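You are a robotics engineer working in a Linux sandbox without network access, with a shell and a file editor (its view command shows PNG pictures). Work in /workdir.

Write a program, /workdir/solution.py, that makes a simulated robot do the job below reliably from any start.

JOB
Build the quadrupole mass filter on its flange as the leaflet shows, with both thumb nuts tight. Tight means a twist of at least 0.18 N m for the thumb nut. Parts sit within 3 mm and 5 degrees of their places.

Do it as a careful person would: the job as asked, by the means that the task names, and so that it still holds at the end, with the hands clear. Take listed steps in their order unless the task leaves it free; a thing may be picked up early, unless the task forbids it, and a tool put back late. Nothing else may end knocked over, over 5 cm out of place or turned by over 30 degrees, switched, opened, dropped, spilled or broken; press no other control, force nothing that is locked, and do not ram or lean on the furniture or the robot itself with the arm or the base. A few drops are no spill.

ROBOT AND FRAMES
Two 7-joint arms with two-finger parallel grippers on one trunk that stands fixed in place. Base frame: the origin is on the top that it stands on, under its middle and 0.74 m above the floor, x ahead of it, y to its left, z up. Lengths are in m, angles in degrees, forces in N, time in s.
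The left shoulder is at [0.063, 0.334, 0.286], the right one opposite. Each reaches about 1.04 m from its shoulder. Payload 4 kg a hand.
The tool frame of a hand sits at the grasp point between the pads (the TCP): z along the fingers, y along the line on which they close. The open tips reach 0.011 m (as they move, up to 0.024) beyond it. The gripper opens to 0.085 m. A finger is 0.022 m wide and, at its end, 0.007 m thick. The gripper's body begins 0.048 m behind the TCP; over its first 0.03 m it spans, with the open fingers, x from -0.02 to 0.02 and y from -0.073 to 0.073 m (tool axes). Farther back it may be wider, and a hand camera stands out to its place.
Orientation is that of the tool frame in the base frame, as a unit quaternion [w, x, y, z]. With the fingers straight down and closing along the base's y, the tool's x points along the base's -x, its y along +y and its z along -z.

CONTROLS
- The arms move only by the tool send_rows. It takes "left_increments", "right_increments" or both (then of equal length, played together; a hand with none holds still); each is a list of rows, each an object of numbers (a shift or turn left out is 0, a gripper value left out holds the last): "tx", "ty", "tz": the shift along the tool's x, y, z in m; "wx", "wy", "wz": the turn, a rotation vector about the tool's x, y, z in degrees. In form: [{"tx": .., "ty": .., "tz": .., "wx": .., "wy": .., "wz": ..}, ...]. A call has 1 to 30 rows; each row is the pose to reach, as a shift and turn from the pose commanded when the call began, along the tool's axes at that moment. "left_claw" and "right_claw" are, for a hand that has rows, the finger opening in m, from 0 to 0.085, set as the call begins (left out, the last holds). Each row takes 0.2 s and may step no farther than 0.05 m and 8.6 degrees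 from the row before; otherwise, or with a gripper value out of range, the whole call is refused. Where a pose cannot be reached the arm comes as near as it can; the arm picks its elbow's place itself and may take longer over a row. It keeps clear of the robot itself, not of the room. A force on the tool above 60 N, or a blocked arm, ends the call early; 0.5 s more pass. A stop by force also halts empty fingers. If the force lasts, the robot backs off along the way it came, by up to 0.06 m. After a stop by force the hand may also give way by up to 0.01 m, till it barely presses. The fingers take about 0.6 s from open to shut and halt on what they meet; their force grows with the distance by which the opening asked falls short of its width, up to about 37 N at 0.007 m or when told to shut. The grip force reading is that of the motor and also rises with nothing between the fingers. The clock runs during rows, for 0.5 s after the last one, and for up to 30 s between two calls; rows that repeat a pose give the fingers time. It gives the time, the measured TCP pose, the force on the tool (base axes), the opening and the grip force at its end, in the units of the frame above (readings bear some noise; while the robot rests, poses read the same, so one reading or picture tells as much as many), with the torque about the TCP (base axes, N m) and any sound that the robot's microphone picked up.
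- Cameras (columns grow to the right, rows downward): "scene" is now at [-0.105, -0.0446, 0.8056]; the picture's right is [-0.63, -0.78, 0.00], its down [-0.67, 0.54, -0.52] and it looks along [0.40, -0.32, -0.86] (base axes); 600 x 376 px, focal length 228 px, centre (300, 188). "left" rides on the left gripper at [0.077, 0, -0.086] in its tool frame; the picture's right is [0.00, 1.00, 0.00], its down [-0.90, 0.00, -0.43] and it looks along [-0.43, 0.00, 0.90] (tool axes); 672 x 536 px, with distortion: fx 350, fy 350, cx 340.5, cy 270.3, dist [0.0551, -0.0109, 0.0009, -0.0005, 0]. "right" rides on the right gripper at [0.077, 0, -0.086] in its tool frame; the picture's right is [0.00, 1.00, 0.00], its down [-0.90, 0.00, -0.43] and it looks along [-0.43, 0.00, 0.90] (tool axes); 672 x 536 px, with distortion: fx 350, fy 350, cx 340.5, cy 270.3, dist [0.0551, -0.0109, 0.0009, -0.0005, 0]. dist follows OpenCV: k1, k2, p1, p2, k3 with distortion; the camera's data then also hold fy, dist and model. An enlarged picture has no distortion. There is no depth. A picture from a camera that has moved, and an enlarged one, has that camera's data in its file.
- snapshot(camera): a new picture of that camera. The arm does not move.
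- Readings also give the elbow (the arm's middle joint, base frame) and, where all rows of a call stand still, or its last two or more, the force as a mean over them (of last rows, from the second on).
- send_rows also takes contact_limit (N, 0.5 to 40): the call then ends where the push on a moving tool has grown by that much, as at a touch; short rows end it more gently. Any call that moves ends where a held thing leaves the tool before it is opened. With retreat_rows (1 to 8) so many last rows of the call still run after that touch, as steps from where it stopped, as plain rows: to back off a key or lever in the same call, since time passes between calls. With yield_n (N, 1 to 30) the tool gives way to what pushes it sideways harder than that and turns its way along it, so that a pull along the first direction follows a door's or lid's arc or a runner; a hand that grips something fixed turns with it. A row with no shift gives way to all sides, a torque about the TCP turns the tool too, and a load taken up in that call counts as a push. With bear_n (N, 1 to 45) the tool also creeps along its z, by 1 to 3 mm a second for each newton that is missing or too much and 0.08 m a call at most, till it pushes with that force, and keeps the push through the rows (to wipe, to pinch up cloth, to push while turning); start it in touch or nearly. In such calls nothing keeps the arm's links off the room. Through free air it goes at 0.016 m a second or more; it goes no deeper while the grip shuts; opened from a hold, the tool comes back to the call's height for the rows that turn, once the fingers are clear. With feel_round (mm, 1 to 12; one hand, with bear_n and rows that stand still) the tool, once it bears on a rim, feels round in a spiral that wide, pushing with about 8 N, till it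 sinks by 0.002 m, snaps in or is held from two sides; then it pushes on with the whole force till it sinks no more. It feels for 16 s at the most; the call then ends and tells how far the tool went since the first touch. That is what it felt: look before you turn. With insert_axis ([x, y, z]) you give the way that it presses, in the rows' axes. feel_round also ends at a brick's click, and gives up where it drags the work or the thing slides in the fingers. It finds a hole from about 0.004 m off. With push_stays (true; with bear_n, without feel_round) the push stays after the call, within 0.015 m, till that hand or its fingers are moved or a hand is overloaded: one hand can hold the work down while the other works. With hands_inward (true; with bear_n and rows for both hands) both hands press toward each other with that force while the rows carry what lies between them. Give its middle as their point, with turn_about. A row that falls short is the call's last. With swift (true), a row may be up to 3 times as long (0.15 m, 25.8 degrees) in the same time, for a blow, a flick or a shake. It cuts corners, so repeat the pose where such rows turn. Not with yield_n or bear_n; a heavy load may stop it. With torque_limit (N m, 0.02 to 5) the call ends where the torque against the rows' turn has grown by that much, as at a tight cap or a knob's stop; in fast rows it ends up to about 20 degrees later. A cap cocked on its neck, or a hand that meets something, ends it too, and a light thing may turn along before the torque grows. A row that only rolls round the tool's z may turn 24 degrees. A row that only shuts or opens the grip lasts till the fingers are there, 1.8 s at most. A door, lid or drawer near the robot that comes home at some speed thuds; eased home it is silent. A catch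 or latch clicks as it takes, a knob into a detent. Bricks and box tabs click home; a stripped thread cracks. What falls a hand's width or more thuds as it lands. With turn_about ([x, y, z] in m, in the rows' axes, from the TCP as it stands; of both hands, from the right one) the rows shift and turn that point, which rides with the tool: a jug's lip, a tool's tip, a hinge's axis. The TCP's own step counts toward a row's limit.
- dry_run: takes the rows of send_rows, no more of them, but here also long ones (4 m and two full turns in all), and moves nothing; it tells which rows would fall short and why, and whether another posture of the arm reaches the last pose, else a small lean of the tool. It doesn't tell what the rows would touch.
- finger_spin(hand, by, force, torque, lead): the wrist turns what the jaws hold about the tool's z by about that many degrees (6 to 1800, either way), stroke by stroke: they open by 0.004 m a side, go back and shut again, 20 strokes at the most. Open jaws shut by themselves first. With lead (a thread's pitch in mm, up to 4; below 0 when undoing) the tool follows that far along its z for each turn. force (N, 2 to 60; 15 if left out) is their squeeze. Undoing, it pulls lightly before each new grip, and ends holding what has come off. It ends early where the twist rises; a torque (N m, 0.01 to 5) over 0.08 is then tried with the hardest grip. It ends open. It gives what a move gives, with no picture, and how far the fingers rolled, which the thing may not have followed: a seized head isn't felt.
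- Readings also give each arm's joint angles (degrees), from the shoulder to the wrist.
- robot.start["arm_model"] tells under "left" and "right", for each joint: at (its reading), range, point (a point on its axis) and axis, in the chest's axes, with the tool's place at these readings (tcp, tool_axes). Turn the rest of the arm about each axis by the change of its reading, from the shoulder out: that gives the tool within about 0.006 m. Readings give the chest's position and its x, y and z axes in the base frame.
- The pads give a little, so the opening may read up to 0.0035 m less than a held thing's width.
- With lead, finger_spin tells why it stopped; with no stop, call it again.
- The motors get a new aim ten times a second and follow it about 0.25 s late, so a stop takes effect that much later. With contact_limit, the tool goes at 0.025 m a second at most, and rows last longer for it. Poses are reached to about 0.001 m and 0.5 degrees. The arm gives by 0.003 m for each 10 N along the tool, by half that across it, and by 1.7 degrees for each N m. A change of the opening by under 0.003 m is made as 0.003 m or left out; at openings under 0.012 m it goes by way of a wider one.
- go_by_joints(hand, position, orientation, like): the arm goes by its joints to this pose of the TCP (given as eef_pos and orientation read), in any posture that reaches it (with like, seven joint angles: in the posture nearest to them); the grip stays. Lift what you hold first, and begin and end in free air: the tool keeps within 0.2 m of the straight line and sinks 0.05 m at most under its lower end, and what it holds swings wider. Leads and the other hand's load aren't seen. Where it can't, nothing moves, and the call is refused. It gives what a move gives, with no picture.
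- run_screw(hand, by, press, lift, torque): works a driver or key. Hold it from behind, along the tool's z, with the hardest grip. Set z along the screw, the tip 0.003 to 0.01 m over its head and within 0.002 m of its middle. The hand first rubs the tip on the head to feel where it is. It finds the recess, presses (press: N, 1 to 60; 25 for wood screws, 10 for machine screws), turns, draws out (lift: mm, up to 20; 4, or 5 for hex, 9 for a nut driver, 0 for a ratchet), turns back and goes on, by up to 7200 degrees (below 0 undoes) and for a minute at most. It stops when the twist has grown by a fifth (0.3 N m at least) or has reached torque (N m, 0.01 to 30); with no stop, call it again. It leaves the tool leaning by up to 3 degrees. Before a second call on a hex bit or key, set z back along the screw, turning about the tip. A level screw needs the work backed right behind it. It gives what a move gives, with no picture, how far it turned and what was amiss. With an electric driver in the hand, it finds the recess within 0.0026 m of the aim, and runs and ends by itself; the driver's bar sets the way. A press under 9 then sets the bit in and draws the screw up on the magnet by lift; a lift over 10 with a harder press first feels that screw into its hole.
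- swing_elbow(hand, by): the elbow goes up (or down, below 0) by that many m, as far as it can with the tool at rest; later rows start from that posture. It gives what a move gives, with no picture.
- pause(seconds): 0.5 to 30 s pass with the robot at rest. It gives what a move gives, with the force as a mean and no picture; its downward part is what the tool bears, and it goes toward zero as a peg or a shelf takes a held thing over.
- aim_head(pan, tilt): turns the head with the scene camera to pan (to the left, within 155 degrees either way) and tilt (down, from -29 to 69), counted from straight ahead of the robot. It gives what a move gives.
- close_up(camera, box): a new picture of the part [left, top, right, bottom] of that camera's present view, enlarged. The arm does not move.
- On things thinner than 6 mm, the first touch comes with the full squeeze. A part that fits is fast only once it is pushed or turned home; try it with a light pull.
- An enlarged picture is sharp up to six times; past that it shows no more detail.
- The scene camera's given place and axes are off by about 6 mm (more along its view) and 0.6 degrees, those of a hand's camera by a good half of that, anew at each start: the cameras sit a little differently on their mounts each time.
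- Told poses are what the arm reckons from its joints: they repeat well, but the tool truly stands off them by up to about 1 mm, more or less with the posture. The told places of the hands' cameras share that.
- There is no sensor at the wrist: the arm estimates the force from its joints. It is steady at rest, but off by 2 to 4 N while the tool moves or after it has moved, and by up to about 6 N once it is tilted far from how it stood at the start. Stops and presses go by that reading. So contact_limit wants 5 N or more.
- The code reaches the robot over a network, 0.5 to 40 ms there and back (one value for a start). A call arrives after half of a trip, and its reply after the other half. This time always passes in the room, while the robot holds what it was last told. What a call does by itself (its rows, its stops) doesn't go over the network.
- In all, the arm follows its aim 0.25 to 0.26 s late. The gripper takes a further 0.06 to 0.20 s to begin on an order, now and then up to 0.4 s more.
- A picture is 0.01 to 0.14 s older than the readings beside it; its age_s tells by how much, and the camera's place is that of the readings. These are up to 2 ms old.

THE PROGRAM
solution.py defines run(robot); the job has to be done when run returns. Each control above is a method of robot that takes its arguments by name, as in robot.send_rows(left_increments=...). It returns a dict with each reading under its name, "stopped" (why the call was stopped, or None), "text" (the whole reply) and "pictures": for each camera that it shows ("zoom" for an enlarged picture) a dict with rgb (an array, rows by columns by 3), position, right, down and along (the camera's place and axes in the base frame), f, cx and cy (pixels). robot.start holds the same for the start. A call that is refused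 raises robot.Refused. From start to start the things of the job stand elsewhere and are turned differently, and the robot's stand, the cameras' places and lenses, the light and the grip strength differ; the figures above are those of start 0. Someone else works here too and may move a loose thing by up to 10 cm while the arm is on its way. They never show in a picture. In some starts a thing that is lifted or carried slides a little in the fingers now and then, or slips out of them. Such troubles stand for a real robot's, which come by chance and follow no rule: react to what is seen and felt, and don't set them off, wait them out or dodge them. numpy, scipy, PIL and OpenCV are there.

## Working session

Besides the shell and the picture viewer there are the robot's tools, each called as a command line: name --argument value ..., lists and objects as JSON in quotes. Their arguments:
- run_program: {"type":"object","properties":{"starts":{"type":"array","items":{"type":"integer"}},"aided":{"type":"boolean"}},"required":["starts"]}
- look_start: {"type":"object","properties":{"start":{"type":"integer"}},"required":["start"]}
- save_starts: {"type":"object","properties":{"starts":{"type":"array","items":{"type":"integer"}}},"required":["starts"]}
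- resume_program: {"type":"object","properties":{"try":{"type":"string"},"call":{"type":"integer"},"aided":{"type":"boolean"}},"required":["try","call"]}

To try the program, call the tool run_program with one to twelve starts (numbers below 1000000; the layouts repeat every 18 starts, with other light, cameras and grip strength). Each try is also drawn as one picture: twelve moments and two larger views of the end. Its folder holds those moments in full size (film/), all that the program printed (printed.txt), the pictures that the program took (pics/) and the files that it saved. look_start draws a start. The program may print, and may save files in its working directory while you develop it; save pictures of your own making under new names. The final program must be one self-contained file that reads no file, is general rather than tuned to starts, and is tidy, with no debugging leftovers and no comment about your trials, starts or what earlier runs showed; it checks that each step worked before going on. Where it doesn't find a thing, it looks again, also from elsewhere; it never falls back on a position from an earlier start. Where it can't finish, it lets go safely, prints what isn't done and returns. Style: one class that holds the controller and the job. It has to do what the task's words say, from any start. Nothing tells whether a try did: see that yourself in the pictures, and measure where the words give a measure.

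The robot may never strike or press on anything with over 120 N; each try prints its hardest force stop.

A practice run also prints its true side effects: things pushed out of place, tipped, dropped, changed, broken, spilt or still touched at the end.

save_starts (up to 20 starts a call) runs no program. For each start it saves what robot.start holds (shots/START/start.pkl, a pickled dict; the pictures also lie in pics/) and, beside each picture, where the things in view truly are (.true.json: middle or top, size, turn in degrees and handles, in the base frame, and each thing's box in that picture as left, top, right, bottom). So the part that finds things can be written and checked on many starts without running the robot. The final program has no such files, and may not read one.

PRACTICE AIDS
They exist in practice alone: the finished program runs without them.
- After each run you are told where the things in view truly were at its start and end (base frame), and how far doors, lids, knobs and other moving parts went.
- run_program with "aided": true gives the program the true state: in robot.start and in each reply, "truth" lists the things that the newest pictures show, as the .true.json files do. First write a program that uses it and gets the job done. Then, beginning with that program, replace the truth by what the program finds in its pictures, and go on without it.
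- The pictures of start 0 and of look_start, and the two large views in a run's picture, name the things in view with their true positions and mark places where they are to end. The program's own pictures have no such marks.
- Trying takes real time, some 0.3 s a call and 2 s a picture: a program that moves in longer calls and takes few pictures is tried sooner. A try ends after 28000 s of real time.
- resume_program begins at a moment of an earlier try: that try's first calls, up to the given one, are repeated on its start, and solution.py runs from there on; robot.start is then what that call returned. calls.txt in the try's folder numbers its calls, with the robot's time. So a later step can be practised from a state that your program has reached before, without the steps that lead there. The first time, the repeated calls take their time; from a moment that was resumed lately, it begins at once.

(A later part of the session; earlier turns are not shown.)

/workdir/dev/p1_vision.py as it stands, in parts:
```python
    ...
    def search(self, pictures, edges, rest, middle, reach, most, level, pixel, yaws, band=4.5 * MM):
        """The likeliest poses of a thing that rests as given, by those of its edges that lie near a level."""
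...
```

```bash
cd /workdir && grep -v 'in_reach\|measure_fl' runs/026_start1/dev.txt | awk '$1+0>=400 && $1+0<=700' | cut -c1-230; cat dev/v.py; cat dev/off.py; python3 dev/v.py 4 500 026_start6:70,63,73,75
```

```text
 400.9 #303 approach right rod [ 761.8 -135.9    7.7] y-0.0 t0.4 lean 12 hold [ 0.  0. 91.] open 24 pic73 sup 0.95 ERR [ 1.5 -1.1 -0.3] tt0 (0.5s)
 405.0 #306 take w 11.9 (0.0s)
 412.3 #313 check_grip pic75 sup 0.81 0.36 in flange [  7.    8.1 129.9] y-165.0 t0.6 ERR [ 1.4 -0.1  0. ] tt1 (0.2s)
 416.0 #316 check_grip pic76 sup 0.85 0.61 in flange [  8.    7.7 113.1] y-165.0 t0.2 ERR [1.3 0.2 0.3] tt0 (0.2s)
 416.0 #316 enter spin -165 release 48.0 (0.5s)
 420.3 #317 let_go at 48.2 F [0.3, 0.3, -1.0]
 425.6 #323 inspect rod [ 8.4  8.4 31.2] y-0.0 t0.0 pic78 sup 0.70 ERR [0.6 0.1 0.6] tt0 (0.3s)
 425.6 #323 install DONE rod (7.5s)
 428.6 #326 survey pic79 at [ 760.8 -136.7  230.3] boards ['p', 'l']: rod [ 805 -134   57] t0 s0.75 TRUE [ 472 -182   81] t0 [ 488 -198   81] t0 [ 489 -181   81] t0 [ 804 -135   58] t0 (3.4s)
 434.0 #329 approach right rod [ 805.6 -134.8    7.9] y-0.0 t0.6 lean 12 hold [ 0.  0. 91.] open 24 pic80 sup 0.95 ERR [ 1.1  0.  -0.1] tt0 (0.5s)
 438.3 #332 take w 11.9 (0.0s)
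 445.9 #341 check_grip pic82 sup 0.86 0.86 in flange [ -9.6  -7.8 129.3] y179.9 t0.5 ERR [ 0.9 -0.4  0.6] tt1 (0.2s)
 449.6 #344 check_grip pic83 sup 0.80 0.85 0.86 in flange [ -8.   -7.7 113.8] y179.9 t0.5 ERR [ 0.5 -0.4  1.1] tt0 (0.3s)
 449.6 #344 enter spin 180 release 48.0 (0.5s)
 454.0 #345 let_go at 48.0 F [-0.5, 1.3, -1.4]
 458.3 #351 inspect rod [-7.5 -8.3 33.2] y-0.0 t0.0 pic85 sup 0.13 0.07 0.15 0.08 0.23 0.15 ERR [ 1.4 -0.9  2.5] tt0 (1.6s)
 458.3 #351 approach NO WAY (39.7s)
 458.3 #351 RAISE in free RuntimeError('the rod hangs where it cannot be taken')
 490.6 #356 inspect rod [-7.5 -8.3 33.2] y-0.0 t0.0 pic87 sup 0.08 0.17 0.13 0.12 0.14 0.14 ERR [ 1.5 -1.   2.5] tt0 (1.5s)
 490.6 #356 approach NO WAY (36.0s)
 490.6 #356 RAISE in free RuntimeError('the rod hangs where it cannot be taken')
 522.8 #361 inspect rod [-7.6 -8.3 33.4] y-0.0 t0.0 pic89 sup 0.09 0.11 0.19 0.12 0.17 0.16 ERR [ 1.6 -0.9  2.7] tt0 (1.4s)
 522.8 #361 approach NO WAY (37.9s)
 522.8 #361 RAISE in free RuntimeError('the rod hangs where it cannot be taken')
 555.0 #366 inspect rod [-7.5 -8.4 33.2] y0.0 t0.0 pic91 sup 0.04 0.17 0.07 0.15 0.16 0.26 ERR [ 1.7 -0.9  2.5] tt0 (1.5s)
 555.0 #366 approach NO WAY (37.1s)
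 555.0 #366 RAISE in free RuntimeError('the rod hangs where it cannot be taken')
 587.2 #371 inspect rod [-7.6 -8.2 33.4] y-0.0 t0.0 pic93 sup 0.13 0.18 0.13 0.07 0.12 0.08 ERR [ 1.5 -0.9  2.7] tt0 (0.7s)
 587.2 #371 approach NO WAY (22.1s)
 587.2 #371 RAISE in free RuntimeError('the rod hangs where it cannot be taken')
 612.1 #376 inspect rod [-7.5 -8.3 33.2] y-0.0 t0.0 pic95 sup 0.05 0.12 0.23 0.07 0.23 0.25 ERR [ 1.8 -0.7  2.5] tt0 (0.8s)
 612.1 #376 approach NO WAY (23.9s)
 612.1 #376 RAISE in free RuntimeError('the rod hangs where it cannot be taken')
 638.8 #381 inspect rod [-7.5 -8.3 33.3] y-0.0 t0.0 pic97 sup 0.06 0.09 0.22 0.08 0.15 0.23 ERR [ 1.7 -0.8  2.6] tt0 (0.7s)
 638.8 #381 approach NO WAY (28.3s)
 638.8 #381 RAISE in free RuntimeError('the rod hangs where it cannot be taken')
 669.8 #386 inspect rod [-7.4 -8.2 33.2] y-0.0 t0.0 pic99 sup 0.14 0.12 0.21 0.08 0.13 0.12 ERR [ 1.5 -0.8  2.5] tt0 (1.0s)
 669.8 #386 approach NO WAY (33.7s)
 669.8 #386 RAISE in free RuntimeError('the rod hangs where it cannot be taken')
exec(open('/workdir/dev/off.py').read())
ims=[]
for a in sys.argv[3:]:
    r,ns=a.split(':'); P=pics(r)
    for n in ns.split(','):
        im=shown(P[int(n)],r.split('start')[1]+':'+n,sys.argv[1][0]!='-'); ims.append(im)
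        print(r,n,' '.join('%.2f'%f[1] for f in P[int(n)]['fits'][-8:]))
sheet(ims,abs(int(sys.argv[1])),int(sys.argv[2]))
import pickle,time,sys,os
os.chdir('/workdir')
import glob
src=''.join(open(f).read() for f in sorted(glob.glob('dev/p[0-9]_*.py')))
exec(compile(src,'src','exec'))
B=object.__new__(Builder); B.leaflet=NOTHING; B.dice=np.random.default_rng(0)
np.set_printoptions(precision=2,suppress=True,linewidth=200)
def load(r): return pickle.load(open(f'runs/{r}/log.pkl','rb'))
def draw(pic,items,scale=1):
    im=np.ascontiguousarray(cv2.resize(pic.rgb,None,fx=scale,fy=scale,interpolation=cv2.INTER_CUBIC)[...,::-1])
    for e,T in items:
        P,_=B.visible_edges(e,T,pic.pose[:3,3])
        for u in (B.project(pic,P)+0.5)*scale-0.5: cv2.circle(im,tuple((u*16).astype(int).tolist()),16,(0,0,255),-1,cv2.LINE_AA,4)
    return im
def sheet(ims,cols,w,name='view/a.png'):
    h=int(w*max(i.shape[0]/i.shape[1] for i in ims)); out=np.zeros((h*((len(ims)+cols-1)//cols),w*cols,3),np.uint8)
    for k,i in enumerate(ims):
        j=cv2.resize(i,(w,int(i.shape[0]*w/i.shape[1])),interpolation=cv2.INTER_AREA); out[k//cols*h:k//cols*h+j.shape[0],k%cols*w:k%cols*w+w]=j
    cv2.imwrite(name,out)
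def desc(T): return '%s yaw %.1f tilt %.1f'%(T[:3,3]*1e3,azimuth(T[:3,0]),angle(T[:3,2],UP))
FL=np.vstack([EDGES['flange'],EDGES['studs']])
def calib(log,hand,x,verbose=True):
    sight=[]; ims=[]
    for e in log:
        if e[0]!='F' or e[1]!=hand: continue
        pic=B.prepared(e[3]); c=B.search([pic],EDGES['flange'],np.eye(4),.016,np.array([x,-.19]),.1,.001,range(-22,23,3),1)
        f=B.fit(pic,FL,c[0],(1.5,1.5,4),(.7,.7,1.5)); f=B.fit(pic,FL,f.pose,(1.5,1.5,4),(.7,.7,1.5)); sight.append((pic.pose,inv(pic.pose)@f.pose)); ims.append(draw(pic,[(FL,f.pose)]))
        if verbose: print('%.2f'%f.support,end=' ')
    m,F,err=B.solve_mount(sight,frame((x,-.19,0)))
    if verbose: print(hand,m[:3,3]*1e3,Rotation.from_matrix(m[:3,:3]).as_rotvec(degrees=True),desc(F),'err %.1f'%err)
    return m,F,ims
def profile(items,fn,vals,reach=0.00015):
    """support of an edge group fn(v) for each value v over (pic,pose) items"""
    out=[]
    for v in vals:
        e=fn(*v) if isinstance(v,tuple) else fn(v); sc=[]
        for pic,T in items:
            s=B.edge_offsets(pic,np.vstack([e,e]),T,reach)
            if s is not None: sc.append(np.mean(s.merit*np.exp(-.5*(s.offset/max(0.0001,.5*s.pixel))**2)))
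        out.append(np.mean(sc) if sc else 0)
    return np.array(out)
def peaks(name,items,fn,*ranges,n=3):
    vals=list(product(*ranges)); sc=profile(items,fn,vals).reshape([len(r) for r in ranges])
    from scipy.ndimage import maximum_filter
    idx=np.argwhere(sc==maximum_filter(sc,3)); idx=sorted(map(tuple,idx),key=lambda i:-sc[i])[:n]
    print(name,[([round(float(r[j]),2) for r,j in zip(ranges,i)],round(float(sc[i]),2)) for i in idx])
A=np.arange
NAME={'entrance lens':'entrance lens','white pole collar':'white collar','pink pole collar':'pink collar','exit lens':'exit lens','pole rod':'rod','long sleeve':'sleeve','short spacer':'spacer','thumb nut':'nut'}
HT={'entrance lens':3,'white collar':16,'pink collar':12,'exit lens':3,'rod':100,'sleeve':64,'spacer':15,'nut':15}
def truths(s):
    import json; d={}
    for f in glob.glob(f'shots/{s%18}/pics/*.true.json'):
        for t in json.load(open(f))['things']:
            if t['name'] in NAME: d[NAME[t['name']],tuple(t['centre'])]=t
    return d
def pics(r):
    r=glob.glob(f'runs/{r}*')[0]; return pickle.load(open(r+'/pics.pkl','rb'))
def reload(p):
    rgb=cv2.imdecode(p['jpg'],1)[...,::-1].copy(); a=p['pose']
    pic=B.prepared(dict(rgb=rgb,right=a[:3,0],down=a[:3,1],along=a[:3,2],position=a[:3,3],f=p['f'],cx=p['centre'][0]+.5,cy=p['centre'][1]+.5))
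    pic.margin=cv2.distanceTransform(cv2.imdecode(p['margin'],0),cv2.DIST_L2,3)
    st=p['state']; B.flange,B.boards,B.seated,B.astray,B.held,B.loose,B.mounts=st['flange'],dict(st['boards']),STEPS[:st['seated']],dict(st['astray']),st['held'],st['loose'],st['mounts']
    B.leaflet=st.get('leaflet',NOTHING); B.lenses={h:SimpleNamespace(**l) for h,l in st['lenses'].items()}
    return pic
def shown(p,n,dots=True):
    im=cv2.imdecode(p['jpg'],1); f=p['fits']
    if dots:
        for k,(uv,s,_) in enumerate(f):
            if len(f)>4 and s<0.42: continue
            for u in uv.astype(float): cv2.circle(im,tuple((u*16).astype(int).tolist()),14,(0,0,255) if s>.5 else (0,200,0),-1,cv2.LINE_AA,4)
    cv2.putText(im,str(n),(5,25),0,.9,(255,0,255),2); return im
026_start6 70 0.21 0.23 0.25 0.18 0.14 0.26 0.18 0.25
026_start6 63 0.71
026_start6 73 0.71
026_start6 75 0.26 0.28 0.20 0.20 0.26 0.25 0.24 0.21
```

View /workdir/view/a.png

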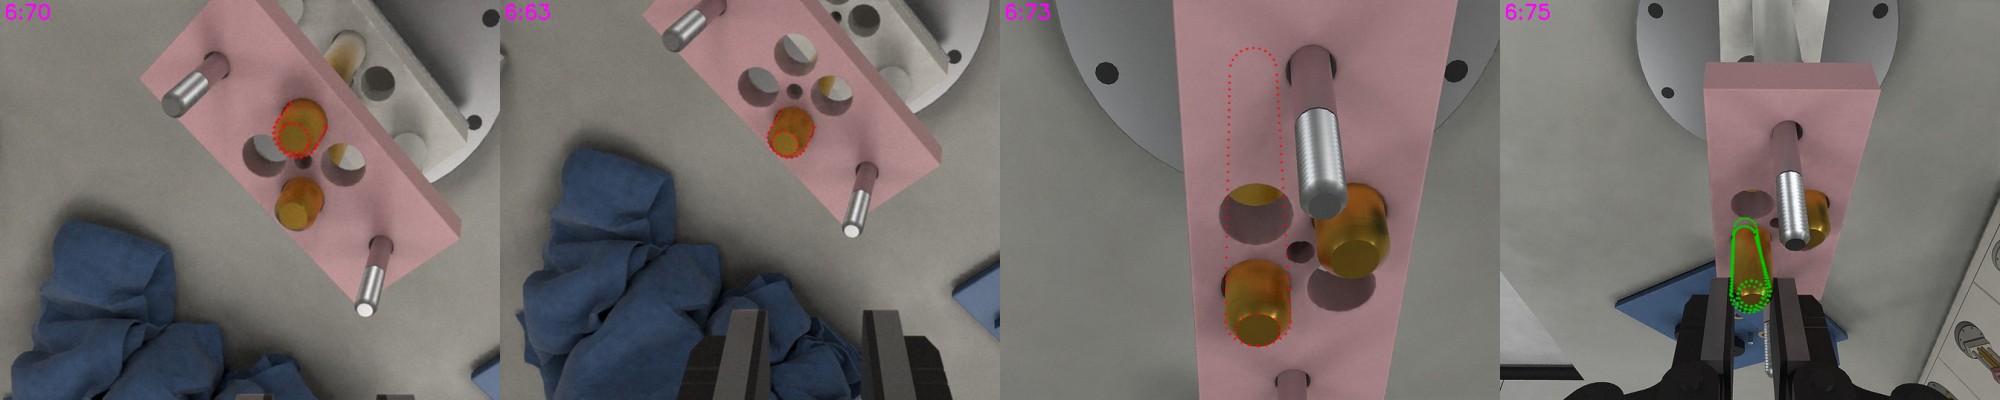

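```bash
cd /workdir && cat > /tmp/s1.py <<'E'
import re,glob,collections,numpy as np
d=collections.defaultdict(list)
for f in sorted(glob.glob('runs/02[4-9]*/dev.txt')+glob.glob('runs/0[3-9]*/dev.txt')):
    for l in open(f):
        m=re.search(r'inspect ([a-z ]+?) \[\s*(\S+)\s+(\S+)\s+(\S+?)\s*\].*sup (.*) ERR \[\s*(\S+)\s+(\S+)\s+(\S+?)\s*\]',l)
        if m: d[m[1]].append((float(m[4]),float(m[8]),f,l[:12]))
        m=re.search(r'inspect ([a-z ]+?) None',l)
        if m: d[m[1]+' NONE'].append((0,0,f,l[:12]))
for k,v in d.items():
    z=np.array([x[0] for x in v]); print(k,len(v),np.percentile(z,[0,2,10,50,90,98,100]).round(1), 'err',np.percentile([x[1] for x in v],[0,2,50,98,100]).round(1))
    med=np.median(z)
    print('   ',[(x[0],x[1],x[2][5:-8]) for x in v if abs(x[0]-med)>1.3 and k!='nut'][:14])
E
python3 /tmp/s1.py
```

```text
entrance lens 27 [23.3 23.5 23.6 23.8 24.1 24.4 24.4] err [-1.4 -1.3 -0.6  0.5  0.6]
    []
white collar 26 [26.5 26.6 26.8 27.  27.6 27.8 27.8] err [-0.7 -0.6  0.1  1.4  1.4]
    []
sleeve 63 [ 42.5  42.6  42.7  43.  106.2 106.5 107. ] err [-0.8 -0.8  0.2  2.5  2.9]
    [(45.1, 2.1, '024_start21'), (44.7, 2.1, '025_start13'), (106.5, -0.5, '025_start15'), (107.0, 0.1, '025_start15'), (106.2, -0.8, '025_start15'), (106.2, -0.7, '025_start15'), (106.3, -0.8, '025_start15'), (106.3, -0.6, '025_start15'), (106.2, -0.7, '025_start15'), (106.2, -0.7, '025_start15'), (106.4, -0.6, '025_start15'), (106.4, -0.5, '025_start15'), (45.6, 2.9, '026_start14'), (45.3, 2.6, '026_start16')]
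pink collar 25 [106.3 106.3 106.4 106.6 107.  107.4 107.6] err [-1.  -1.  -0.2  0.9  1. ]
    []
rod 108 [30.3 30.3 30.6 30.9 31.9 33.4 37.7] err [-4.9 -0.6  0.1  2.7  2.9]
    [(33.2, 2.5, '026_start1'), (33.2, 2.5, '026_start1'), (33.4, 2.7, '026_start1'), (33.2, 2.5, '026_start1'), (33.4, 2.7, '026_start1'), (33.2, 2.5, '026_start1'), (33.3, 2.6, '026_start1'), (33.2, 2.5, '026_start1'), (33.3, 2.5, '026_start1'), (33.3, 2.9, '026_start6'), (37.7, -4.9, '026_start6')]
spacer 43 [118.5 118.6 118.7 118.9 119.2 119.5 120.6] err [-1.  -0.8 -0.3  0.5  1.7]
    [(120.6, 1.7, '026_start6')]
exit lens 17 [132.4 132.4 132.6 133.2 133.6 134.  134.1] err [-2.2 -2.2 -1.4 -0.5 -0.4]
    []
nut 68 [133.7 136.6 136.7 138.1 142.2 143.2 143.4] err [-3.7 -1.9  0.4  2.   2.1]
    []
nut NONE 5 [0. 0. 0. 0. 0. 0. 0.] err [0. 0. 0. 0. 0.]
    []
entrance lens NONE 16 [0. 0. 0. 0. 0. 0. 0.] err [0. 0. 0. 0. 0.]
    []
white collar NONE 17 [0. 0. 0. 0. 0. 0. 0.] err [0. 0. 0. 0. 0.]
    []
sleeve NONE 6 [0. 0. 0. 0. 0. 0. 0.] err [0. 0. 0. 0. 0.]
    []
rod NONE 37 [0. 0. 0. 0. 0. 0. 0.] err [0. 0. 0. 0. 0.]
    []
exit lens NONE 13 [0. 0. 0. 0. 0. 0. 0.] err [0. 0. 0. 0. 0.]
    []
spacer NONE 2 [0. 0. 0. 0. 0. 0. 0.] err [0. 0. 0. 0. 0.]
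    []
```

```bash
cd /workdir && grep -v 'in_reach\|measure_fl' runs/026_start14/dev.txt | awk '$1+0>=1100' | grep -v 'survey\|examine' | cut -c1-230 | head -40; echo; grep -v 'in_reach\|measure_fl' runs/025_start7/dev.txt | grep -B6 -A2 'out of the way' | cut -c1-230 | head -30; echo;  grep -v 'measure_flxx' runs/026_start2/dev.txt | awk '$1+0>=415 && $1+0<=620' | grep -v 'survey\|examine' | cut -c1-230 | head -70
```

```text
1219.5 #1158 approach NO WAY (6.9s)
1219.5 #2184 RAISE in drag RuntimeError('there is no way to take the nut')
1296.8 #2512 approach NO WAY (7.3s)
1296.8 #3538 RAISE in drag RuntimeError('there is no way to take the nut')
1357.5 #3859 approach NO WAY (8.4s)
1357.5 #4885 RAISE in drag RuntimeError('there is no way to take the nut')
1401.1 #4899 play MISS left  off [ -0.2   0.9 -72.9] F [0.2, 1.7, 1.6] J [106.0, 18.6, -32.7, 117.4, 28.5, 65.3, -50.7] (0.0s)
1401.8 #4900 play MISS left  off [-354.6 -133.2 -172.9] F [0.0, 1.7, 1.5] J [106.0, 18.6, -32.7, 117.4, 28.5, 65.3, -50.7] (0.0s)
1401.8 #4900 RAISE in park RuntimeError('the left arm did not get out of the way')
1402.6 #4901 play MISS left  off [  0.1   0.  -30. ] F [0.2, 1.7, 1.5] J [106.0, 18.6, -32.7, 117.4, 28.5, 65.3, -50.7] (0.0s)
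1403.3 #4908 play MISS left  off [  0.    0.  -72.9] F [0.1, 1.5, 1.4] J [106.0, 18.6, -32.7, 117.4, 28.5, 65.3, -50.7] (0.0s)
1404.0 #4909 play MISS left  off [-354.6 -133.2 -172.9] F [0.1, 1.7, 1.4] J [106.0, 18.6, -32.7, 117.4, 28.5, 65.3, -50.7] (0.0s)
1404.0 #4909 RAISE in park RuntimeError('the left arm did not get out of the way')
1404.7 #4910 play MISS left  off [  0.   0. -30.] F [0.1, 1.7, 1.5] J [106.0, 18.6, -32.7, 117.4, 28.5, 65.3, -50.7] (0.0s)
1453.1 #5227 approach NO WAY (7.4s)
1453.1 #6253 RAISE in drag RuntimeError('there is no way to take the nut')
1610.2 #6345 RAISE in fit error("OpenCV(4.12.0) /io/opencv/modules/imgproc/src/imgwarp.cpp:1703: error: (-215:Assertion failed) !_map1.empty() in function 'remap'\n")
1610.2 #6345 END cpu 606

2222.4 #1382 survey pic397 at [ 220. -150.    0.] boards ['p', 'l']: rod [  52 -167   32] t113 s0.40 TRUE [ 388 -182   81] t0 [ 372 -182   81] t0 [ 388 -199   81] t0 [ 409 -536 -734] t90 (3.4s)
2227.3 #1385 survey pic398 at [  52.6 -167.2   32.1] boards ['p', 'l']: rod [  46 -167   32] t66 s0.51 TRUE [ 388 -182   81] t0 [ 372 -182   81] t0 [ 388 -199   81] t0 [ 409 -536 -734] t90 (6.1s)
2237.8 #1388 examine pic399 [  38.1 -170.2   18.6] [  87.4 -162.1   18.1] y58.8 t89.4 s0.40 ERR [-333.9   11.8  -62.4] tt0 (0.9s)
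2243.1 #1394 survey pic400 at [60. 20.  0.] boards ['p', 'l']: rod [  33 -144   13] t90 s0.49; rod [  38 -170   18] t89 s0.40 TRUE [ 388 -182   81] t0 [ 372 -182   81] t0 [ 388 -199   81] t0 [ 409 -536 -734] t90 (5.4s)
2251.3 #1408 play MISS left  off [ 0.9 -0.6 -0.2] F [0.4, -1.3, 0.1] J [77.0, 25.5, -39.5, 91.2, 19.4, 83.9, -104.2] (0.0s)
2252.0 #1409 play MISS left  off [-296.5 -233.8 -100.3] F [0.5, -1.2, 0.1] J [77.1, 25.4, -39.5, 91.2, 19.3, 83.9, -104.3] (0.0s)
2252.0 #1409 RAISE in park RuntimeError('the left arm did not get out of the way')
2264.2 #1422 inspect rod None pic406 sup 0.03 0.03 0.02 0.03 0.12 0.22  (3.9s)
2267.6 #1425 survey pic407 at [  83.6 -134.2   20.3] boards ['p', 'l']: rod [  33 -142   13] t90 s0.48 TRUE [ 388 -182   81] t0 [ 372 -182   81] t0 [ 388 -199   81] t0 [ 409 -536 -734] t90 (6.3s)
--
2327.1 #1458 survey pic418 at [ 220. -320.    0.] boards ['p', 'l']: rod [  38 -169   18] t90 s0.40 TRUE [ 388 -182   81] t0 [ 372 -182   81] t0 [ 388 -199   81] t0 [ 409 -536 -734] t90 (2.3s)
2347.6 #1466 RAISE in approach RuntimeError('the rod is not where it was seen')
2349.0 #1467 RAISE in install RuntimeError('the rod is not in its seat')
2349.9 #1468 play MISS left  off [ -0.2   0.4 -12.4] F [2.4, -2.6, 3.3] J [103.5, 70.6, -46.7, 59.0, 70.9, 116.8, -154.5] (0.0s)
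2350.7 #1469 play MISS left  off [   0.1    0.  -127.6] F [2.3, -2.6, 3.3] J [103.5, 70.6, -46.7, 58.9, 70.9, 116.9, -154.5] (0.0s)
2354.8 #1471 play MISS left  off [-207.2 -244.3 -147. ] F [2.0, -2.0, 0.5] J [76.6, 35.1, -49.8, 102.2, 49.1, 88.1, -93.2] (0.0s)
2354.8 #1471 RAISE in park RuntimeError('the left arm did not get out of the way')
2354.8 #1471 END cpu 975

 415.3 #308 CHAOS drop rod [ 373.  -197.2  154.6] y180.0 t0.1
 415.3 #309 SOUND ['heard: thud']
 417.8 #310 let_go at 128.9 F [-0.7, -2.4, 0.9]
 418.9 #311 RAISE in play RuntimeError('the rod slipped out of the fingers')
 422.2 #315 measure_flange True [ 380.7 -189.4    0.3] y0.2 t0.0 pic76 sup 0.73 (0.2s)
 426.6 #319 measure_flange True [ 380.1 -189.3    0.3] y0.1 t0.0 pic78 sup 0.71 (0.2s)
 429.8 #323 measure_flange True [ 381.3 -190.1    0. ] y-0.4 t0.1 pic80 sup 0.61 (0.2s)
 429.8 #324 inspect rod None pic81 sup 0.07 0.12 0.00 0.16 0.03 0.08  (4.9s)
 468.1 #337 play MISS left  off [-0.   1.8 -4.2] F [0.1, 2.2, 0.6] J [55.7, 63.5, -55.5, 68.7, 61.8, 78.9, 58.3] (0.0s)
 468.1 #337 RAISE in travel RuntimeError('the left arm was held up on its way')
 472.2 #341 measure_flange True [ 380.3 -189.     0.1] y-0.1 t0.0 pic85 sup 0.77 (0.1s)
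 476.9 #345 measure_flange True [ 380.9 -188.6   -0.1] y0.1 t0.0 pic87 sup 0.86 (0.2s)
 479.5 #349 measure_flange True [ 380.2 -189.1    0. ] y-0.0 t0.1 pic89 sup 0.82 (0.2s)
 479.5 #350 inspect rod None pic90 sup 0.06 0.02 0.03 0.17 0.15 0.20  (4.3s)
 508.6 #363 in_reach NO left [ 239.5 -243.7   36.7] y-170.3 t167.1 (0.0s)
 508.6 #364 in_reach NO left [ 239.5 -243.7   36.7] y-170.3 t167.1 (0.0s)
 508.6 #365 in_reach NO left [ 227.8 -245.8   37.8] y-170.3 t167.1 (0.0s)
 508.6 #366 in_reach NO left [ 227.8 -245.8   37.8] y-170.3 t167.1 (0.0s)
 508.6 #367 in_reach NO left [ 226.7 -239.9   37. ] y-165.6 t160.5 (0.0s)
 508.6 #368 in_reach NO left [ 226.7 -239.9   37. ] y-165.6 t160.5 (0.0s)
 508.6 #369 in_reach NO left [ 232.6 -251.    36.6] y-175.0 t160.4 (0.0s)
 508.6 #370 in_reach NO left [ 232.6 -251.    36.6] y-175.0 t160.4 (0.0s)
 527.5 #373 approach left rod [ 322.5 -229.5    6. ] y9.4 t84.7 lean -72 hold [ 0.  0. 79.] open 24 pic95 sup 0.73 0.73 0.73 ERR [ 0.4  1.2 -0.4] tt95 (12.7s)
 532.0 #376 take w 11.5 (0.0s)
 534.1 #378 in_reach NO left [ 349.8 -191.3  266.5] y164.8 t108.0 (0.0s)
 534.1 #379 in_reach NO left [ 309.8 -191.3  266.5] y164.8 t108.0 (0.0s)
 534.1 #380 in_reach NO left [ 309.8 -231.3  266.5] y164.8 t108.0 (0.0s)
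 534.1 #381 in_reach NO left [ 349.8 -231.3  266.5] y164.8 t108.0 (0.0s)
 534.1 #382 in_reach NO left [ 349.8 -191.3  286.5] y164.8 t108.0 (0.0s)
 534.1 #383 in_reach NO left [ 309.8 -191.3  286.5] y164.8 t108.0 (0.0s)
 534.1 #384 in_reach NO left [ 309.8 -231.3  286.5] y164.8 t108.0 (0.0s)
 534.1 #385 in_reach NO left [ 349.8 -191.3  306.5] y164.8 t108.0 (0.0s)
 534.1 #386 in_reach NO left [ 309.8 -191.3  306.5] y164.8 t108.0 (0.0s)
 534.1 #387 in_reach NO left [ 309.8 -231.3  306.5] y164.8 t108.0 (0.0s)
 534.1 #387 RAISE in carry_to_flange RuntimeError('the rod cannot be brought to the flange')
 539.0 #389 check_grip pic96 sup 0.57 0.69 0.72 in flange [-59.  -40.4  69.5] y-171.7 t83.5 ERR [-0.8  0.3 -1.9] tt96 (0.2s)
 539.0 #390 in_reach NO left [ 476.2 -308.7   86. ] y-178.5 t109.2 (0.0s)
 539.0 #391 in_reach NO left [ 476.2 -308.7   86. ] y-178.5 t109.2 (0.0s)
 544.9 #394 let_go at 4.2 F [-0.5, 0.8, 0.9]
 548.9 #396 set_down {'sleeve': array([ 346.9, -188.6,  211.9]), 'rod': array([ 470.4, -309.8,    4.4])} (0.5s)
 553.3 #400 measure_flange True [ 380.2 -188.8   -0.1] y0.0 t0.0 pic97 sup 0.79 (0.2s)
 558.0 #404 measure_flange True [ 380.  -189.3    0. ] y-0.1 t0.0 pic99 sup 0.83 (0.2s)
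 560.9 #408 measure_flange True [ 380.2 -189.4    0.2] y-0.0 t0.0 pic101 sup 0.81 (0.2s)
 560.9 #409 inspect rod None pic102 sup 0.00 0.01 0.00 0.15 0.19 0.17  (4.7s)
 590.4 #423 approach right rod [ 427.6 -285.     6.5] y-30.0 t90.3 lean 72 hold [ 0.  0. 87.] open 24 pic106 sup 0.55 0.55 0.55 ERR [1.  0.  0.2] tt90 (3.0s)
 594.9 #426 take w 11.5 (0.0s)
 603.5 #432 measure_flange False [ 380.2 -189.4    0.2] y-0.0 t0.0 pic108 sup 0.13 0.13 0.13 0.13 0.12 0.13 (1.4s)
 606.1 #436 measure_flange False [ 380.2 -189.4    0.2] y-0.0 t0.0 pic110 sup 0.11 0.16 0.11 0.14 0.12 0.16 (1.5s)
 608.7 #440 measure_flange False [ 380.2 -189.4    0.2] y-0.0 t0.0 pic112 sup 0.13 0.14 0.11 0.15 0.14 0.12 (1.6s)
 608.7 #440 RAISE in carry_to_flange RuntimeError('the rod cannot be brought to the flange')
 611.5 #443 check_grip pic114 sup 0.10 0.11 0.65 0.60 0.30 0.34 in flange [ 33.4 -35.4 268.2] y-90.1 t33.4 ERR [-0.3 -0.5  2.1] tt33 (1.9s)
 618.3 #446 play MISS right stopped in row 10 (right hand): the force on the t off [0.4 0.7 4. ] F [-0.3, 0.3, -0.2] J [-44.0, 34.9, -21.2, 124.2, -54.5, 33.2, 135.4] (0.0s)
 618.3 #446 let_go at 1.9 F [-0.3, 0.3, -0.2]
```

```bash
cd /workdir && awk '$1+0>=915 && $1+0<=1220' runs/026_start14/dev.txt | grep -v measure_fl | cut -c1-220 | awk '/in_reach/{n++; if(n>6) next} {print}' | head -50; python3 dev/v.py 4 500 026_start12:24,22 026_start8:-1 026_start5:-3
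```

```text
 916.2 #689 take w 24.9 (0.0s)
 921.6 #692 CHAOS drop nut [ 385.2 -191.   180.6] y-179.5 t0.4
 924.1 #694 let_go at 180.4 F [-0.3, -0.9, -4.2]
 925.2 #695 RAISE in play RuntimeError('the nut slipped out of the fingers')
 934.0 #708 inspect nut None pic178 sup 0.13 0.14 0.10 0.11 0.10 0.09  (1.9s)
 937.5 #711 survey pic179 at [ 385.9 -189.7  187.9] boards ['p', 'l']: nut [ 621 -222   14] t0 s0.72; nut [ 402 -191  150] t83 s0.37; nut [330 -45  33] t65 s0.38 TRUE [ 622 -223   16] t0 [ 392 -195  147] t43 (6.8s)
 946.2 #714 survey pic180 at [ 621.3 -222.9   14.1] boards ['p', 'l']: nut [ 402 -191  150] t83 s0.37; nut [330 -45  33] t65 s0.38; nut [ 621 -222   15] t0 s0.70 TRUE [ 622 -223   16] t0 [ 392 -195  147] t43 (3.5s)
 952.8 #717 examine pic181 [ 621.8 -222.    15.8] -> [ 621.8 -222.2   15.8] az-91 t0.6 s0.63 ERR [-0.2  0.8 -0.2] tt0 (0.3s)
 955.5 #720 examine pic182 [330.2 -45.   33. ] ->  (1.8s)
 959.0 #723 examine pic183 [ 402.4 -191.5  150.6] ->  (1.8s)
 962.9 #726 approach right nut [ 621.5 -223.3    8.3] y0.0 t0.4 lean 0 hold [0. 0. 5.] open 37 pic184 sup 0.61 0.61 0.61 ERR [-0.5 -0.3 -0.2] tt0 (0.4s)
 967.1 #729 take w 25.3 (0.0s)
 974.0 #736 check_grip pic186 sup 0.79 0.83 0.83 in flange [-33.8  -1.4 163. ] y-149.8 t1.1 ERR [-1.  -0.   0.7] tt1 (0.2s)
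 977.3 #738 play MISS right stopped in row 6 (right hand): the force on the to off [ 0.2 -0.2  4.5] F [-1.5, 1.4, -2.9] J [15.0, 11.3, -12.1, 120.5, 2.6, 47.5, 1.7] (0.0s)
 981.9 #741 check_grip pic187 sup 0.79 0.67 in flange [-33.7  -0.3 147.5] y-149.8 t0.1 ERR [ 0.  -0.   0.3] tt1 (0.2s)
 981.9 #741 enter spin -150 release 140.3 (0.4s)
 983.4 #742 play MISS right stopped in row 3 (right hand): the force on the to off [-0.2 -0.7  2.6] F [-2.1, 0.0, -2.2] J [15.0, 12.3, -12.1, 121.3, 2.7, 45.9, 1.5] (0.0s)
 983.4 #742 let_go at 142.9 F [-2.1, 0.0, -2.2]
 988.4 #748 inspect nut [-34.5   0.5 141.9] y-0.0 t0.0 pic189 sup 0.66 0.75 ERR [-0.7  1.  -0.3] tt0 (0.3s)
 988.4 #748 install DONE nut (18.7s)
 991.4 #751 survey pic190 at [ 385.9 -189.7  187.9] boards ['p', 'l']: nut [273 -64  20] t67 s0.59 TRUE [ 346 -190  150] t0 [ 392 -195  147] t43 (13.3s)
1006.4 #754 survey pic191 at [273.1 -64.5  20.4] boards ['p', 'l']: nut [275 -50  12] t93 s0.54 TRUE [ 346 -190  150] t0 [ 392 -195  147] t43 (5.7s)
1014.3 #757 examine pic192 [275.7 -50.1  12.9] ->  (2.0s)
1019.5 #760 survey pic193 at [ 643.8 -183.3    0.3] boards ['p', 'l']:  TRUE [ 346 -190  150] t0 [ 392 -195  147] t43 (1.4s)
1023.0 #763 survey pic194 at [ 380. -150.    0.] boards ['p', 'l']: nut [266 -63  20] t70 s0.54 TRUE [ 346 -190  150] t0 [ 392 -195  147] t43 (14.2s)
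1038.7 #766 survey pic195 at [266.1 -63.2  20.9] boards ['p', 'l']: nut [246 -56  32] t91 s0.54 TRUE [ 346 -190  150] t0 [ 392 -195  147] t43 (5.2s)
1045.5 #769 examine pic196 [246.4 -56.7  32.7] ->  (2.0s)
1050.3 #772 survey pic197 at [ 380. -320.    0.] boards ['p', 'l']: nut [ 228 -200   14] t108 s0.75 TRUE [ 346 -190  150] t0 [ 392 -195  147] t43 (7.6s)
1060.0 #775 survey pic198 at [ 228.7 -200.3   14.2] boards ['p', 'l']: nut [244 -61  14] t69 s0.56 TRUE [ 346 -190  150] t0 [ 392 -195  147] t43 (4.5s)
1067.2 #778 examine pic199 [244.3 -61.3  14.4] ->  (2.2s)
1072.5 #781 survey pic200 at [ 540. -150.    0.] boards ['p', 'l']:  TRUE [ 346 -190  150] t0 [ 392 -195  147] t43 (4.1s)
1078.8 #784 survey pic201 at [ 220. -150.    0.] boards ['p', 'l']: nut [223 -53  14] t109 s0.57 TRUE [ 346 -190  150] t0 [ 392 -195  147] t43 (8.4s)
1089.0 #787 survey pic202 at [223.2 -53.9  14.3] boards ['p', 'l']: nut [221 -51  34] t83 s0.54 TRUE [ 346 -190  150] t0 [ 392 -195  147] t43 (5.4s)
1096.1 #790 examine pic203 [221.9 -51.8  34.3] ->  (2.0s)
1101.8 #793 survey pic204 at [ 540. -320.    0.] boards ['p', 'l']:  TRUE [ 346 -190  150] t0 [ 392 -195  147] t43 (7.1s)
1111.3 #796 survey pic205 at [380.  20.   0.] boards ['p', 'l']: nut [346  -8  18] t88 s0.46 TRUE [ 346 -190  150] t0 [ 392 -195  147] t43 (4.5s)
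1118.2 #799 examine pic206 [346.   -8.6  18.7] ->  (2.1s)
1122.8 #802 survey pic207 at [ 220. -320.    0.] boards ['p', 'l']:  TRUE [ 346 -190  150] t0 [ 392 -195  147] t43 (3.3s)
1129.0 #805 survey pic208 at [540.  20.   0.] boards ['p', 'l']: nut [ 617 -100   33] t69 s0.71 TRUE [ 346 -190  150] t0 [ 392 -195  147] t43 (6.2s)
1136.6 #808 survey pic209 at [ 617.7 -100.8   34. ] boards ['p', 'l']:  TRUE [ 346 -190  150] t0 [ 392 -195  147] t43 (1.4s)
1140.5 #811 survey pic210 at [220.  20.   0.] boards ['p', 'l']: nut [248 -53  32] t81 s0.46 TRUE [ 346 -190  150] t0 [ 392 -195  147] t43 (3.3s)
1144.9 #814 survey pic211 at [248.7 -54.   32.6] boards ['p', 'l']: nut [274 -50  13] t95 s0.56 TRUE [ 346 -190  150] t0 [ 392 -195  147] t43 (4.3s)
1151.0 #817 examine pic212 [274.2 -50.7  13.1] ->  (2.0s)
1155.6 #820 survey pic213 at [ 700. -150.    0.] boards ['p', 'l']:  TRUE [ 346 -190  150] t0 [ 392 -195  147] t43 (2.0s)
1160.9 #823 survey pic214 at [  60. -150.    0.] boards ['p', 'l']: nut [187 -51  34] t67 s0.39 TRUE [ 346 -190  150] t0 [ 392 -195  147] t43 (2.4s)
1165.8 #826 survey pic215 at [187.2 -51.2  34.8] boards ['p', 'l']: nut [48 11 32] t69 s0.77 TRUE [ 346 -190  150] t0 [ 392 -195  147] t43 (8.4s)
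1177.6 #829 examine pic216 [48.4 11.9 32.1] ->  (2.0s)
1184.0 #832 survey pic217 at [ 700. -320.    0.] boards ['p', 'l']:  TRUE [ 346 -190  150] t0 [ 392 -195  147] t43 (1.3s)
1184.0 #833 in_reach NO right [  55.2 -298.1  267.9] y102.1 t170.0 (0.0s)
1184.0 #834 in_reach NO right [  55.2 -298.1  267.9] y102.1 t170.0 (0.0s)
026_start12 24 0.79 0.21
026_start12 22 0.83 0.26
026_start8 -1 0.57 0.44 0.66 0.52
026_start5 -3 0.21 0.21 0.16 0.20 0.17 0.18 0.14 0.07
```

View /workdir/view/a.png

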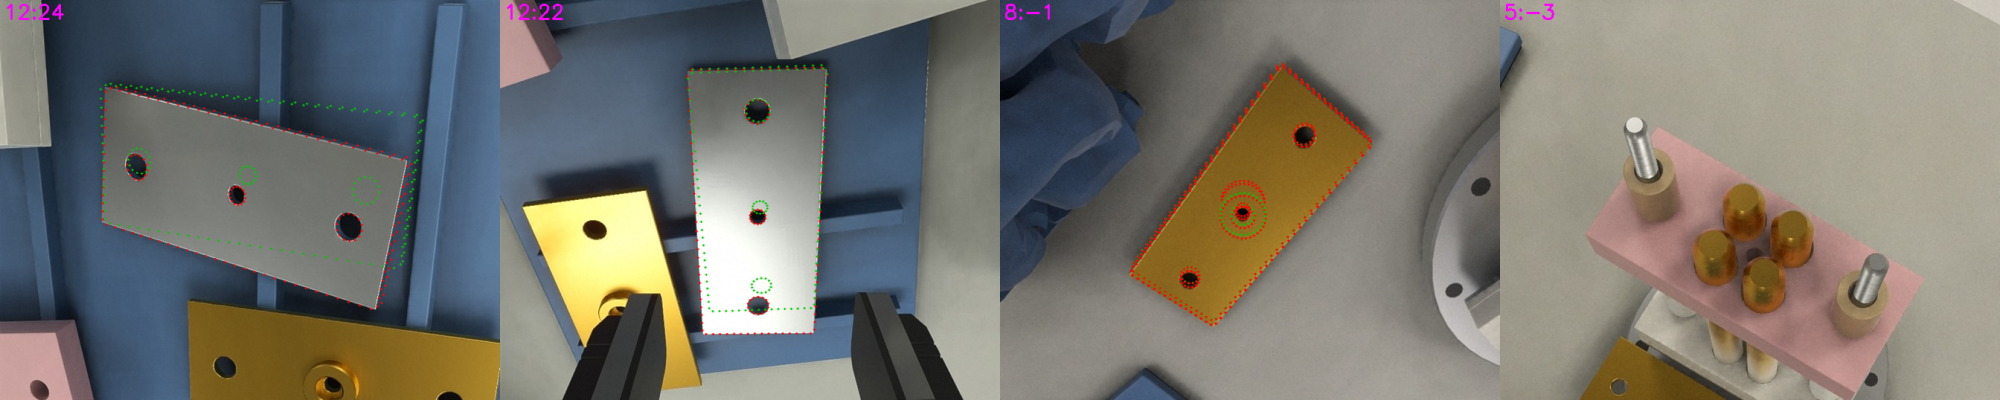

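```bash
cd /workdir && sed -n 105,114p runs/026_start12/calls.txt; cat > solution.py <<'E'
import numpy as np, cv2
def run(robot):
    def show(t, r): print(t, r['left_eef_pos'], r['left_orientation'], r['left_gripper_width'], r['left_gripper_force'], r['left_ft_force'], r['stopped'])
    def pic(n):
        p = robot.close_up(camera='left', box=[200, 300, 480, 523])['pictures']['zoom']; cv2.imwrite('p%d.png' % n, p['rgb'][..., ::-1])
    r = robot.pause(seconds=.5); show('start', r)
    r = robot.send_rows(left_increments=[dict(tz=z) for z in (.012, .025, .025)]); show('mid', r); pic(0)
    r = robot.send_rows(left_increments=[dict(tz=z) for z in (.005, .01, .015, .02, .025, .0268, .0268)], contact_limit=8); show('down', r); pic(1)
    r = robot.send_rows(left_increments=[dict(tz=0)], left_claw=.028); show('shut', r); pic(2)
    print([t for t in r['truth'] if 'lens' in t['name']])
    r = robot.send_rows(left_increments=[dict(tz=0)], left_claw=.046); show('open', r)
    r = robot.send_rows(left_increments=[dict(tz=z) for z in (.001, .002, .003, .004, .005)], contact_limit=8); show('down', r); pic(3)
    r = robot.send_rows(left_increments=[dict(tz=0)], left_claw=.028); show('shut', r); pic(4)
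E
```

```text
105 152.4 s dry_run
106 152.5 s dry_run
107 156.8 s send_rows
108 156.8 s close_up
109 158.4 s send_rows
110 160.3 s send_rows
111 161.7 s send_rows
112 163.0 s send_rows
113 164.1 s send_rows
114 164.2 s dry_run
```

resume_program --try "026_start12" --call 108 --aided true

```text
start 12: the program ran to its end; ended at 166 s after 12 calls; force stops 0; side effects: wq entrance is still touched; picture: runs/027_start12/film.png
truly, at the start (base frame, m): entrance lens middle [0.044, -0.216, 0.018], turned -2.0 degrees; white pole collar middle [0.151, -0.251, 0.021], turned -86.0 degrees; pink pole collar middle [0.177, -0.124, 0.022], turned -172.0 degrees; exit lens middle [0.046, -0.14, 0.02], turned -2.0 degrees; pole rod middle [0.587, -0.125, 0.058], turned -6.0 degrees; pole rod middle [0.631, -0.13, 0.058], turned -6.0 degrees; pole rod middle [0.675, -0.134, 0.058], turned -6.0 degrees; long sleeve middle [0.581, -0.18, 0.04], turned -6.0 degrees; short spacer middle [0.641, -0.158, 0.016], turned 9.0 degrees; long sleeve middle [0.712, -0.195, 0.04], turned -6.0 degrees; short spacer middle [0.683, -0.193, 0.016], turned -44.0 degrees; thumb nut middle [0.6, -0.235, 0.016], turned -6.0 degrees; thumb nut middle [0.681, -0.244, 0.016], turned -6.0 degrees; quadrupole leaflet middle [0.688, 0.069, 0.133], turned 13.0 degrees; pole board middle [0.647, -0.188, 0.019], turned -6.0 degrees; blue lab t-shirt middle [0.267, 0.042, 0.044], its own corners (two of the hem, then the upper outer ends) [[0.276, -0.052, 0.004], [0.248, 0.052, 0.002], [0.396, -0.039, 0.012], [0.208, -0.027, 0.001]], the middle of its top edge [0.3, 0.152, 0.004], 12% lying open
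truly, at the end (base frame, m): entrance lens middle [0.076, -0.193, 0.017], turned -9.0 degrees; white pole collar middle [0.151, -0.251, 0.021], turned -86.0 degrees; pink pole collar middle [0.177, -0.124, 0.022], turned -172.0 degrees; exit lens middle [0.046, -0.14, 0.02], turned -1.0 degrees; pole rod middle [0.587, -0.125, 0.058], turned -6.0 degrees; pole rod middle [0.631, -0.13, 0.058], turned -6.0 degrees; pole rod middle [0.675, -0.134, 0.058], turned -6.0 degrees; long sleeve middle [0.581, -0.18, 0.04], turned -6.0 degrees; short spacer middle [0.641, -0.158, 0.016], turned 9.0 degrees; long sleeve middle [0.712, -0.195, 0.04], turned -6.0 degrees; short spacer middle [0.683, -0.193, 0.016], turned -44.0 degrees; thumb nut middle [0.6, -0.235, 0.016], turned -6.0 degrees; thumb nut middle [0.681, -0.244, 0.016], turned -6.0 degrees; lens board middle [0.105, -0.18, 0.008], turned -2.0 degrees; blue lab t-shirt middle [0.267, 0.042, 0.044], its own corners (two of the hem, then the upper outer ends) [[0.276, -0.052, 0.004], [0.248, 0.052, 0.002], [0.396, -0.039, 0.012], [0.208, -0.027, 0.001]], the middle of its top edge [0.3, 0.152, 0.004], 12% lying open; quadrupole flange middle [0.38, -0.19, 0.077], turned 0.0 degrees
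start [0.0787, -0.1919, 0.0881] [0.004, 0.994, -0.08, -0.072] 0.0465 0.2 [-0.2, 0.2, 1.6] None
mid [0.0752, -0.1917, 0.063] [0.004, 0.994, -0.08, -0.072] 0.0465 0.0 [0.2, 0.1, 1.6] None
down [0.0713, -0.192, 0.0373] [0.004, 0.994, -0.08, -0.072] 0.0465 0.0 [-0.4, -0.8, 3.4] None
shut [0.0717, -0.1918, 0.0384] [0.004, 0.994, -0.08, -0.072] 0.04 33.8 [0.3, 0.4, 4.2] None
[{'name': 'entrance lens', 'centre': [0.075, -0.193, 0.017], 'size': [0.092, 0.04, 0.003], 'yaw': -9.0, 'tilt': 8, 'foot_top_z': [0.008, 0.025]}, {'name': 'exit lens', 'centre': [0.046, -0.14, 0.019], 'size': [0.092, 0.04, 0.007], 'yaw': -2.0, 'tilt': 0, 'foot_top_z': [0.016, 0.023]}, {'name': 'lens board', 'centre': [0.105, -0.18, 0.008], 'size': [0.224, 0.14, 0.016], 'yaw': -2.0, 'tilt': 0, 'foot_top_z': [0.0, 0.016]}]
open [0.0716, -0.192, 0.0376] [0.003, 0.994, -0.079, -0.076] 0.0467 0.0 [0.0, -0.5, 2.4] None
down [0.0715, -0.1922, 0.0376] [0.004, 0.994, -0.079, -0.076] 0.0465 0.0 [0.4, 0.1, 2.5] stopped in row 5 (left hand): the force on the tool changed by as much as was asked; the commanded pose now lies on the row's line, as far along as the tool got
shut [0.0718, -0.1921, 0.0385] [0.004, 0.994, -0.079, -0.076] 0.04 34.0 [0.9, 0.0, 4.0] None
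```

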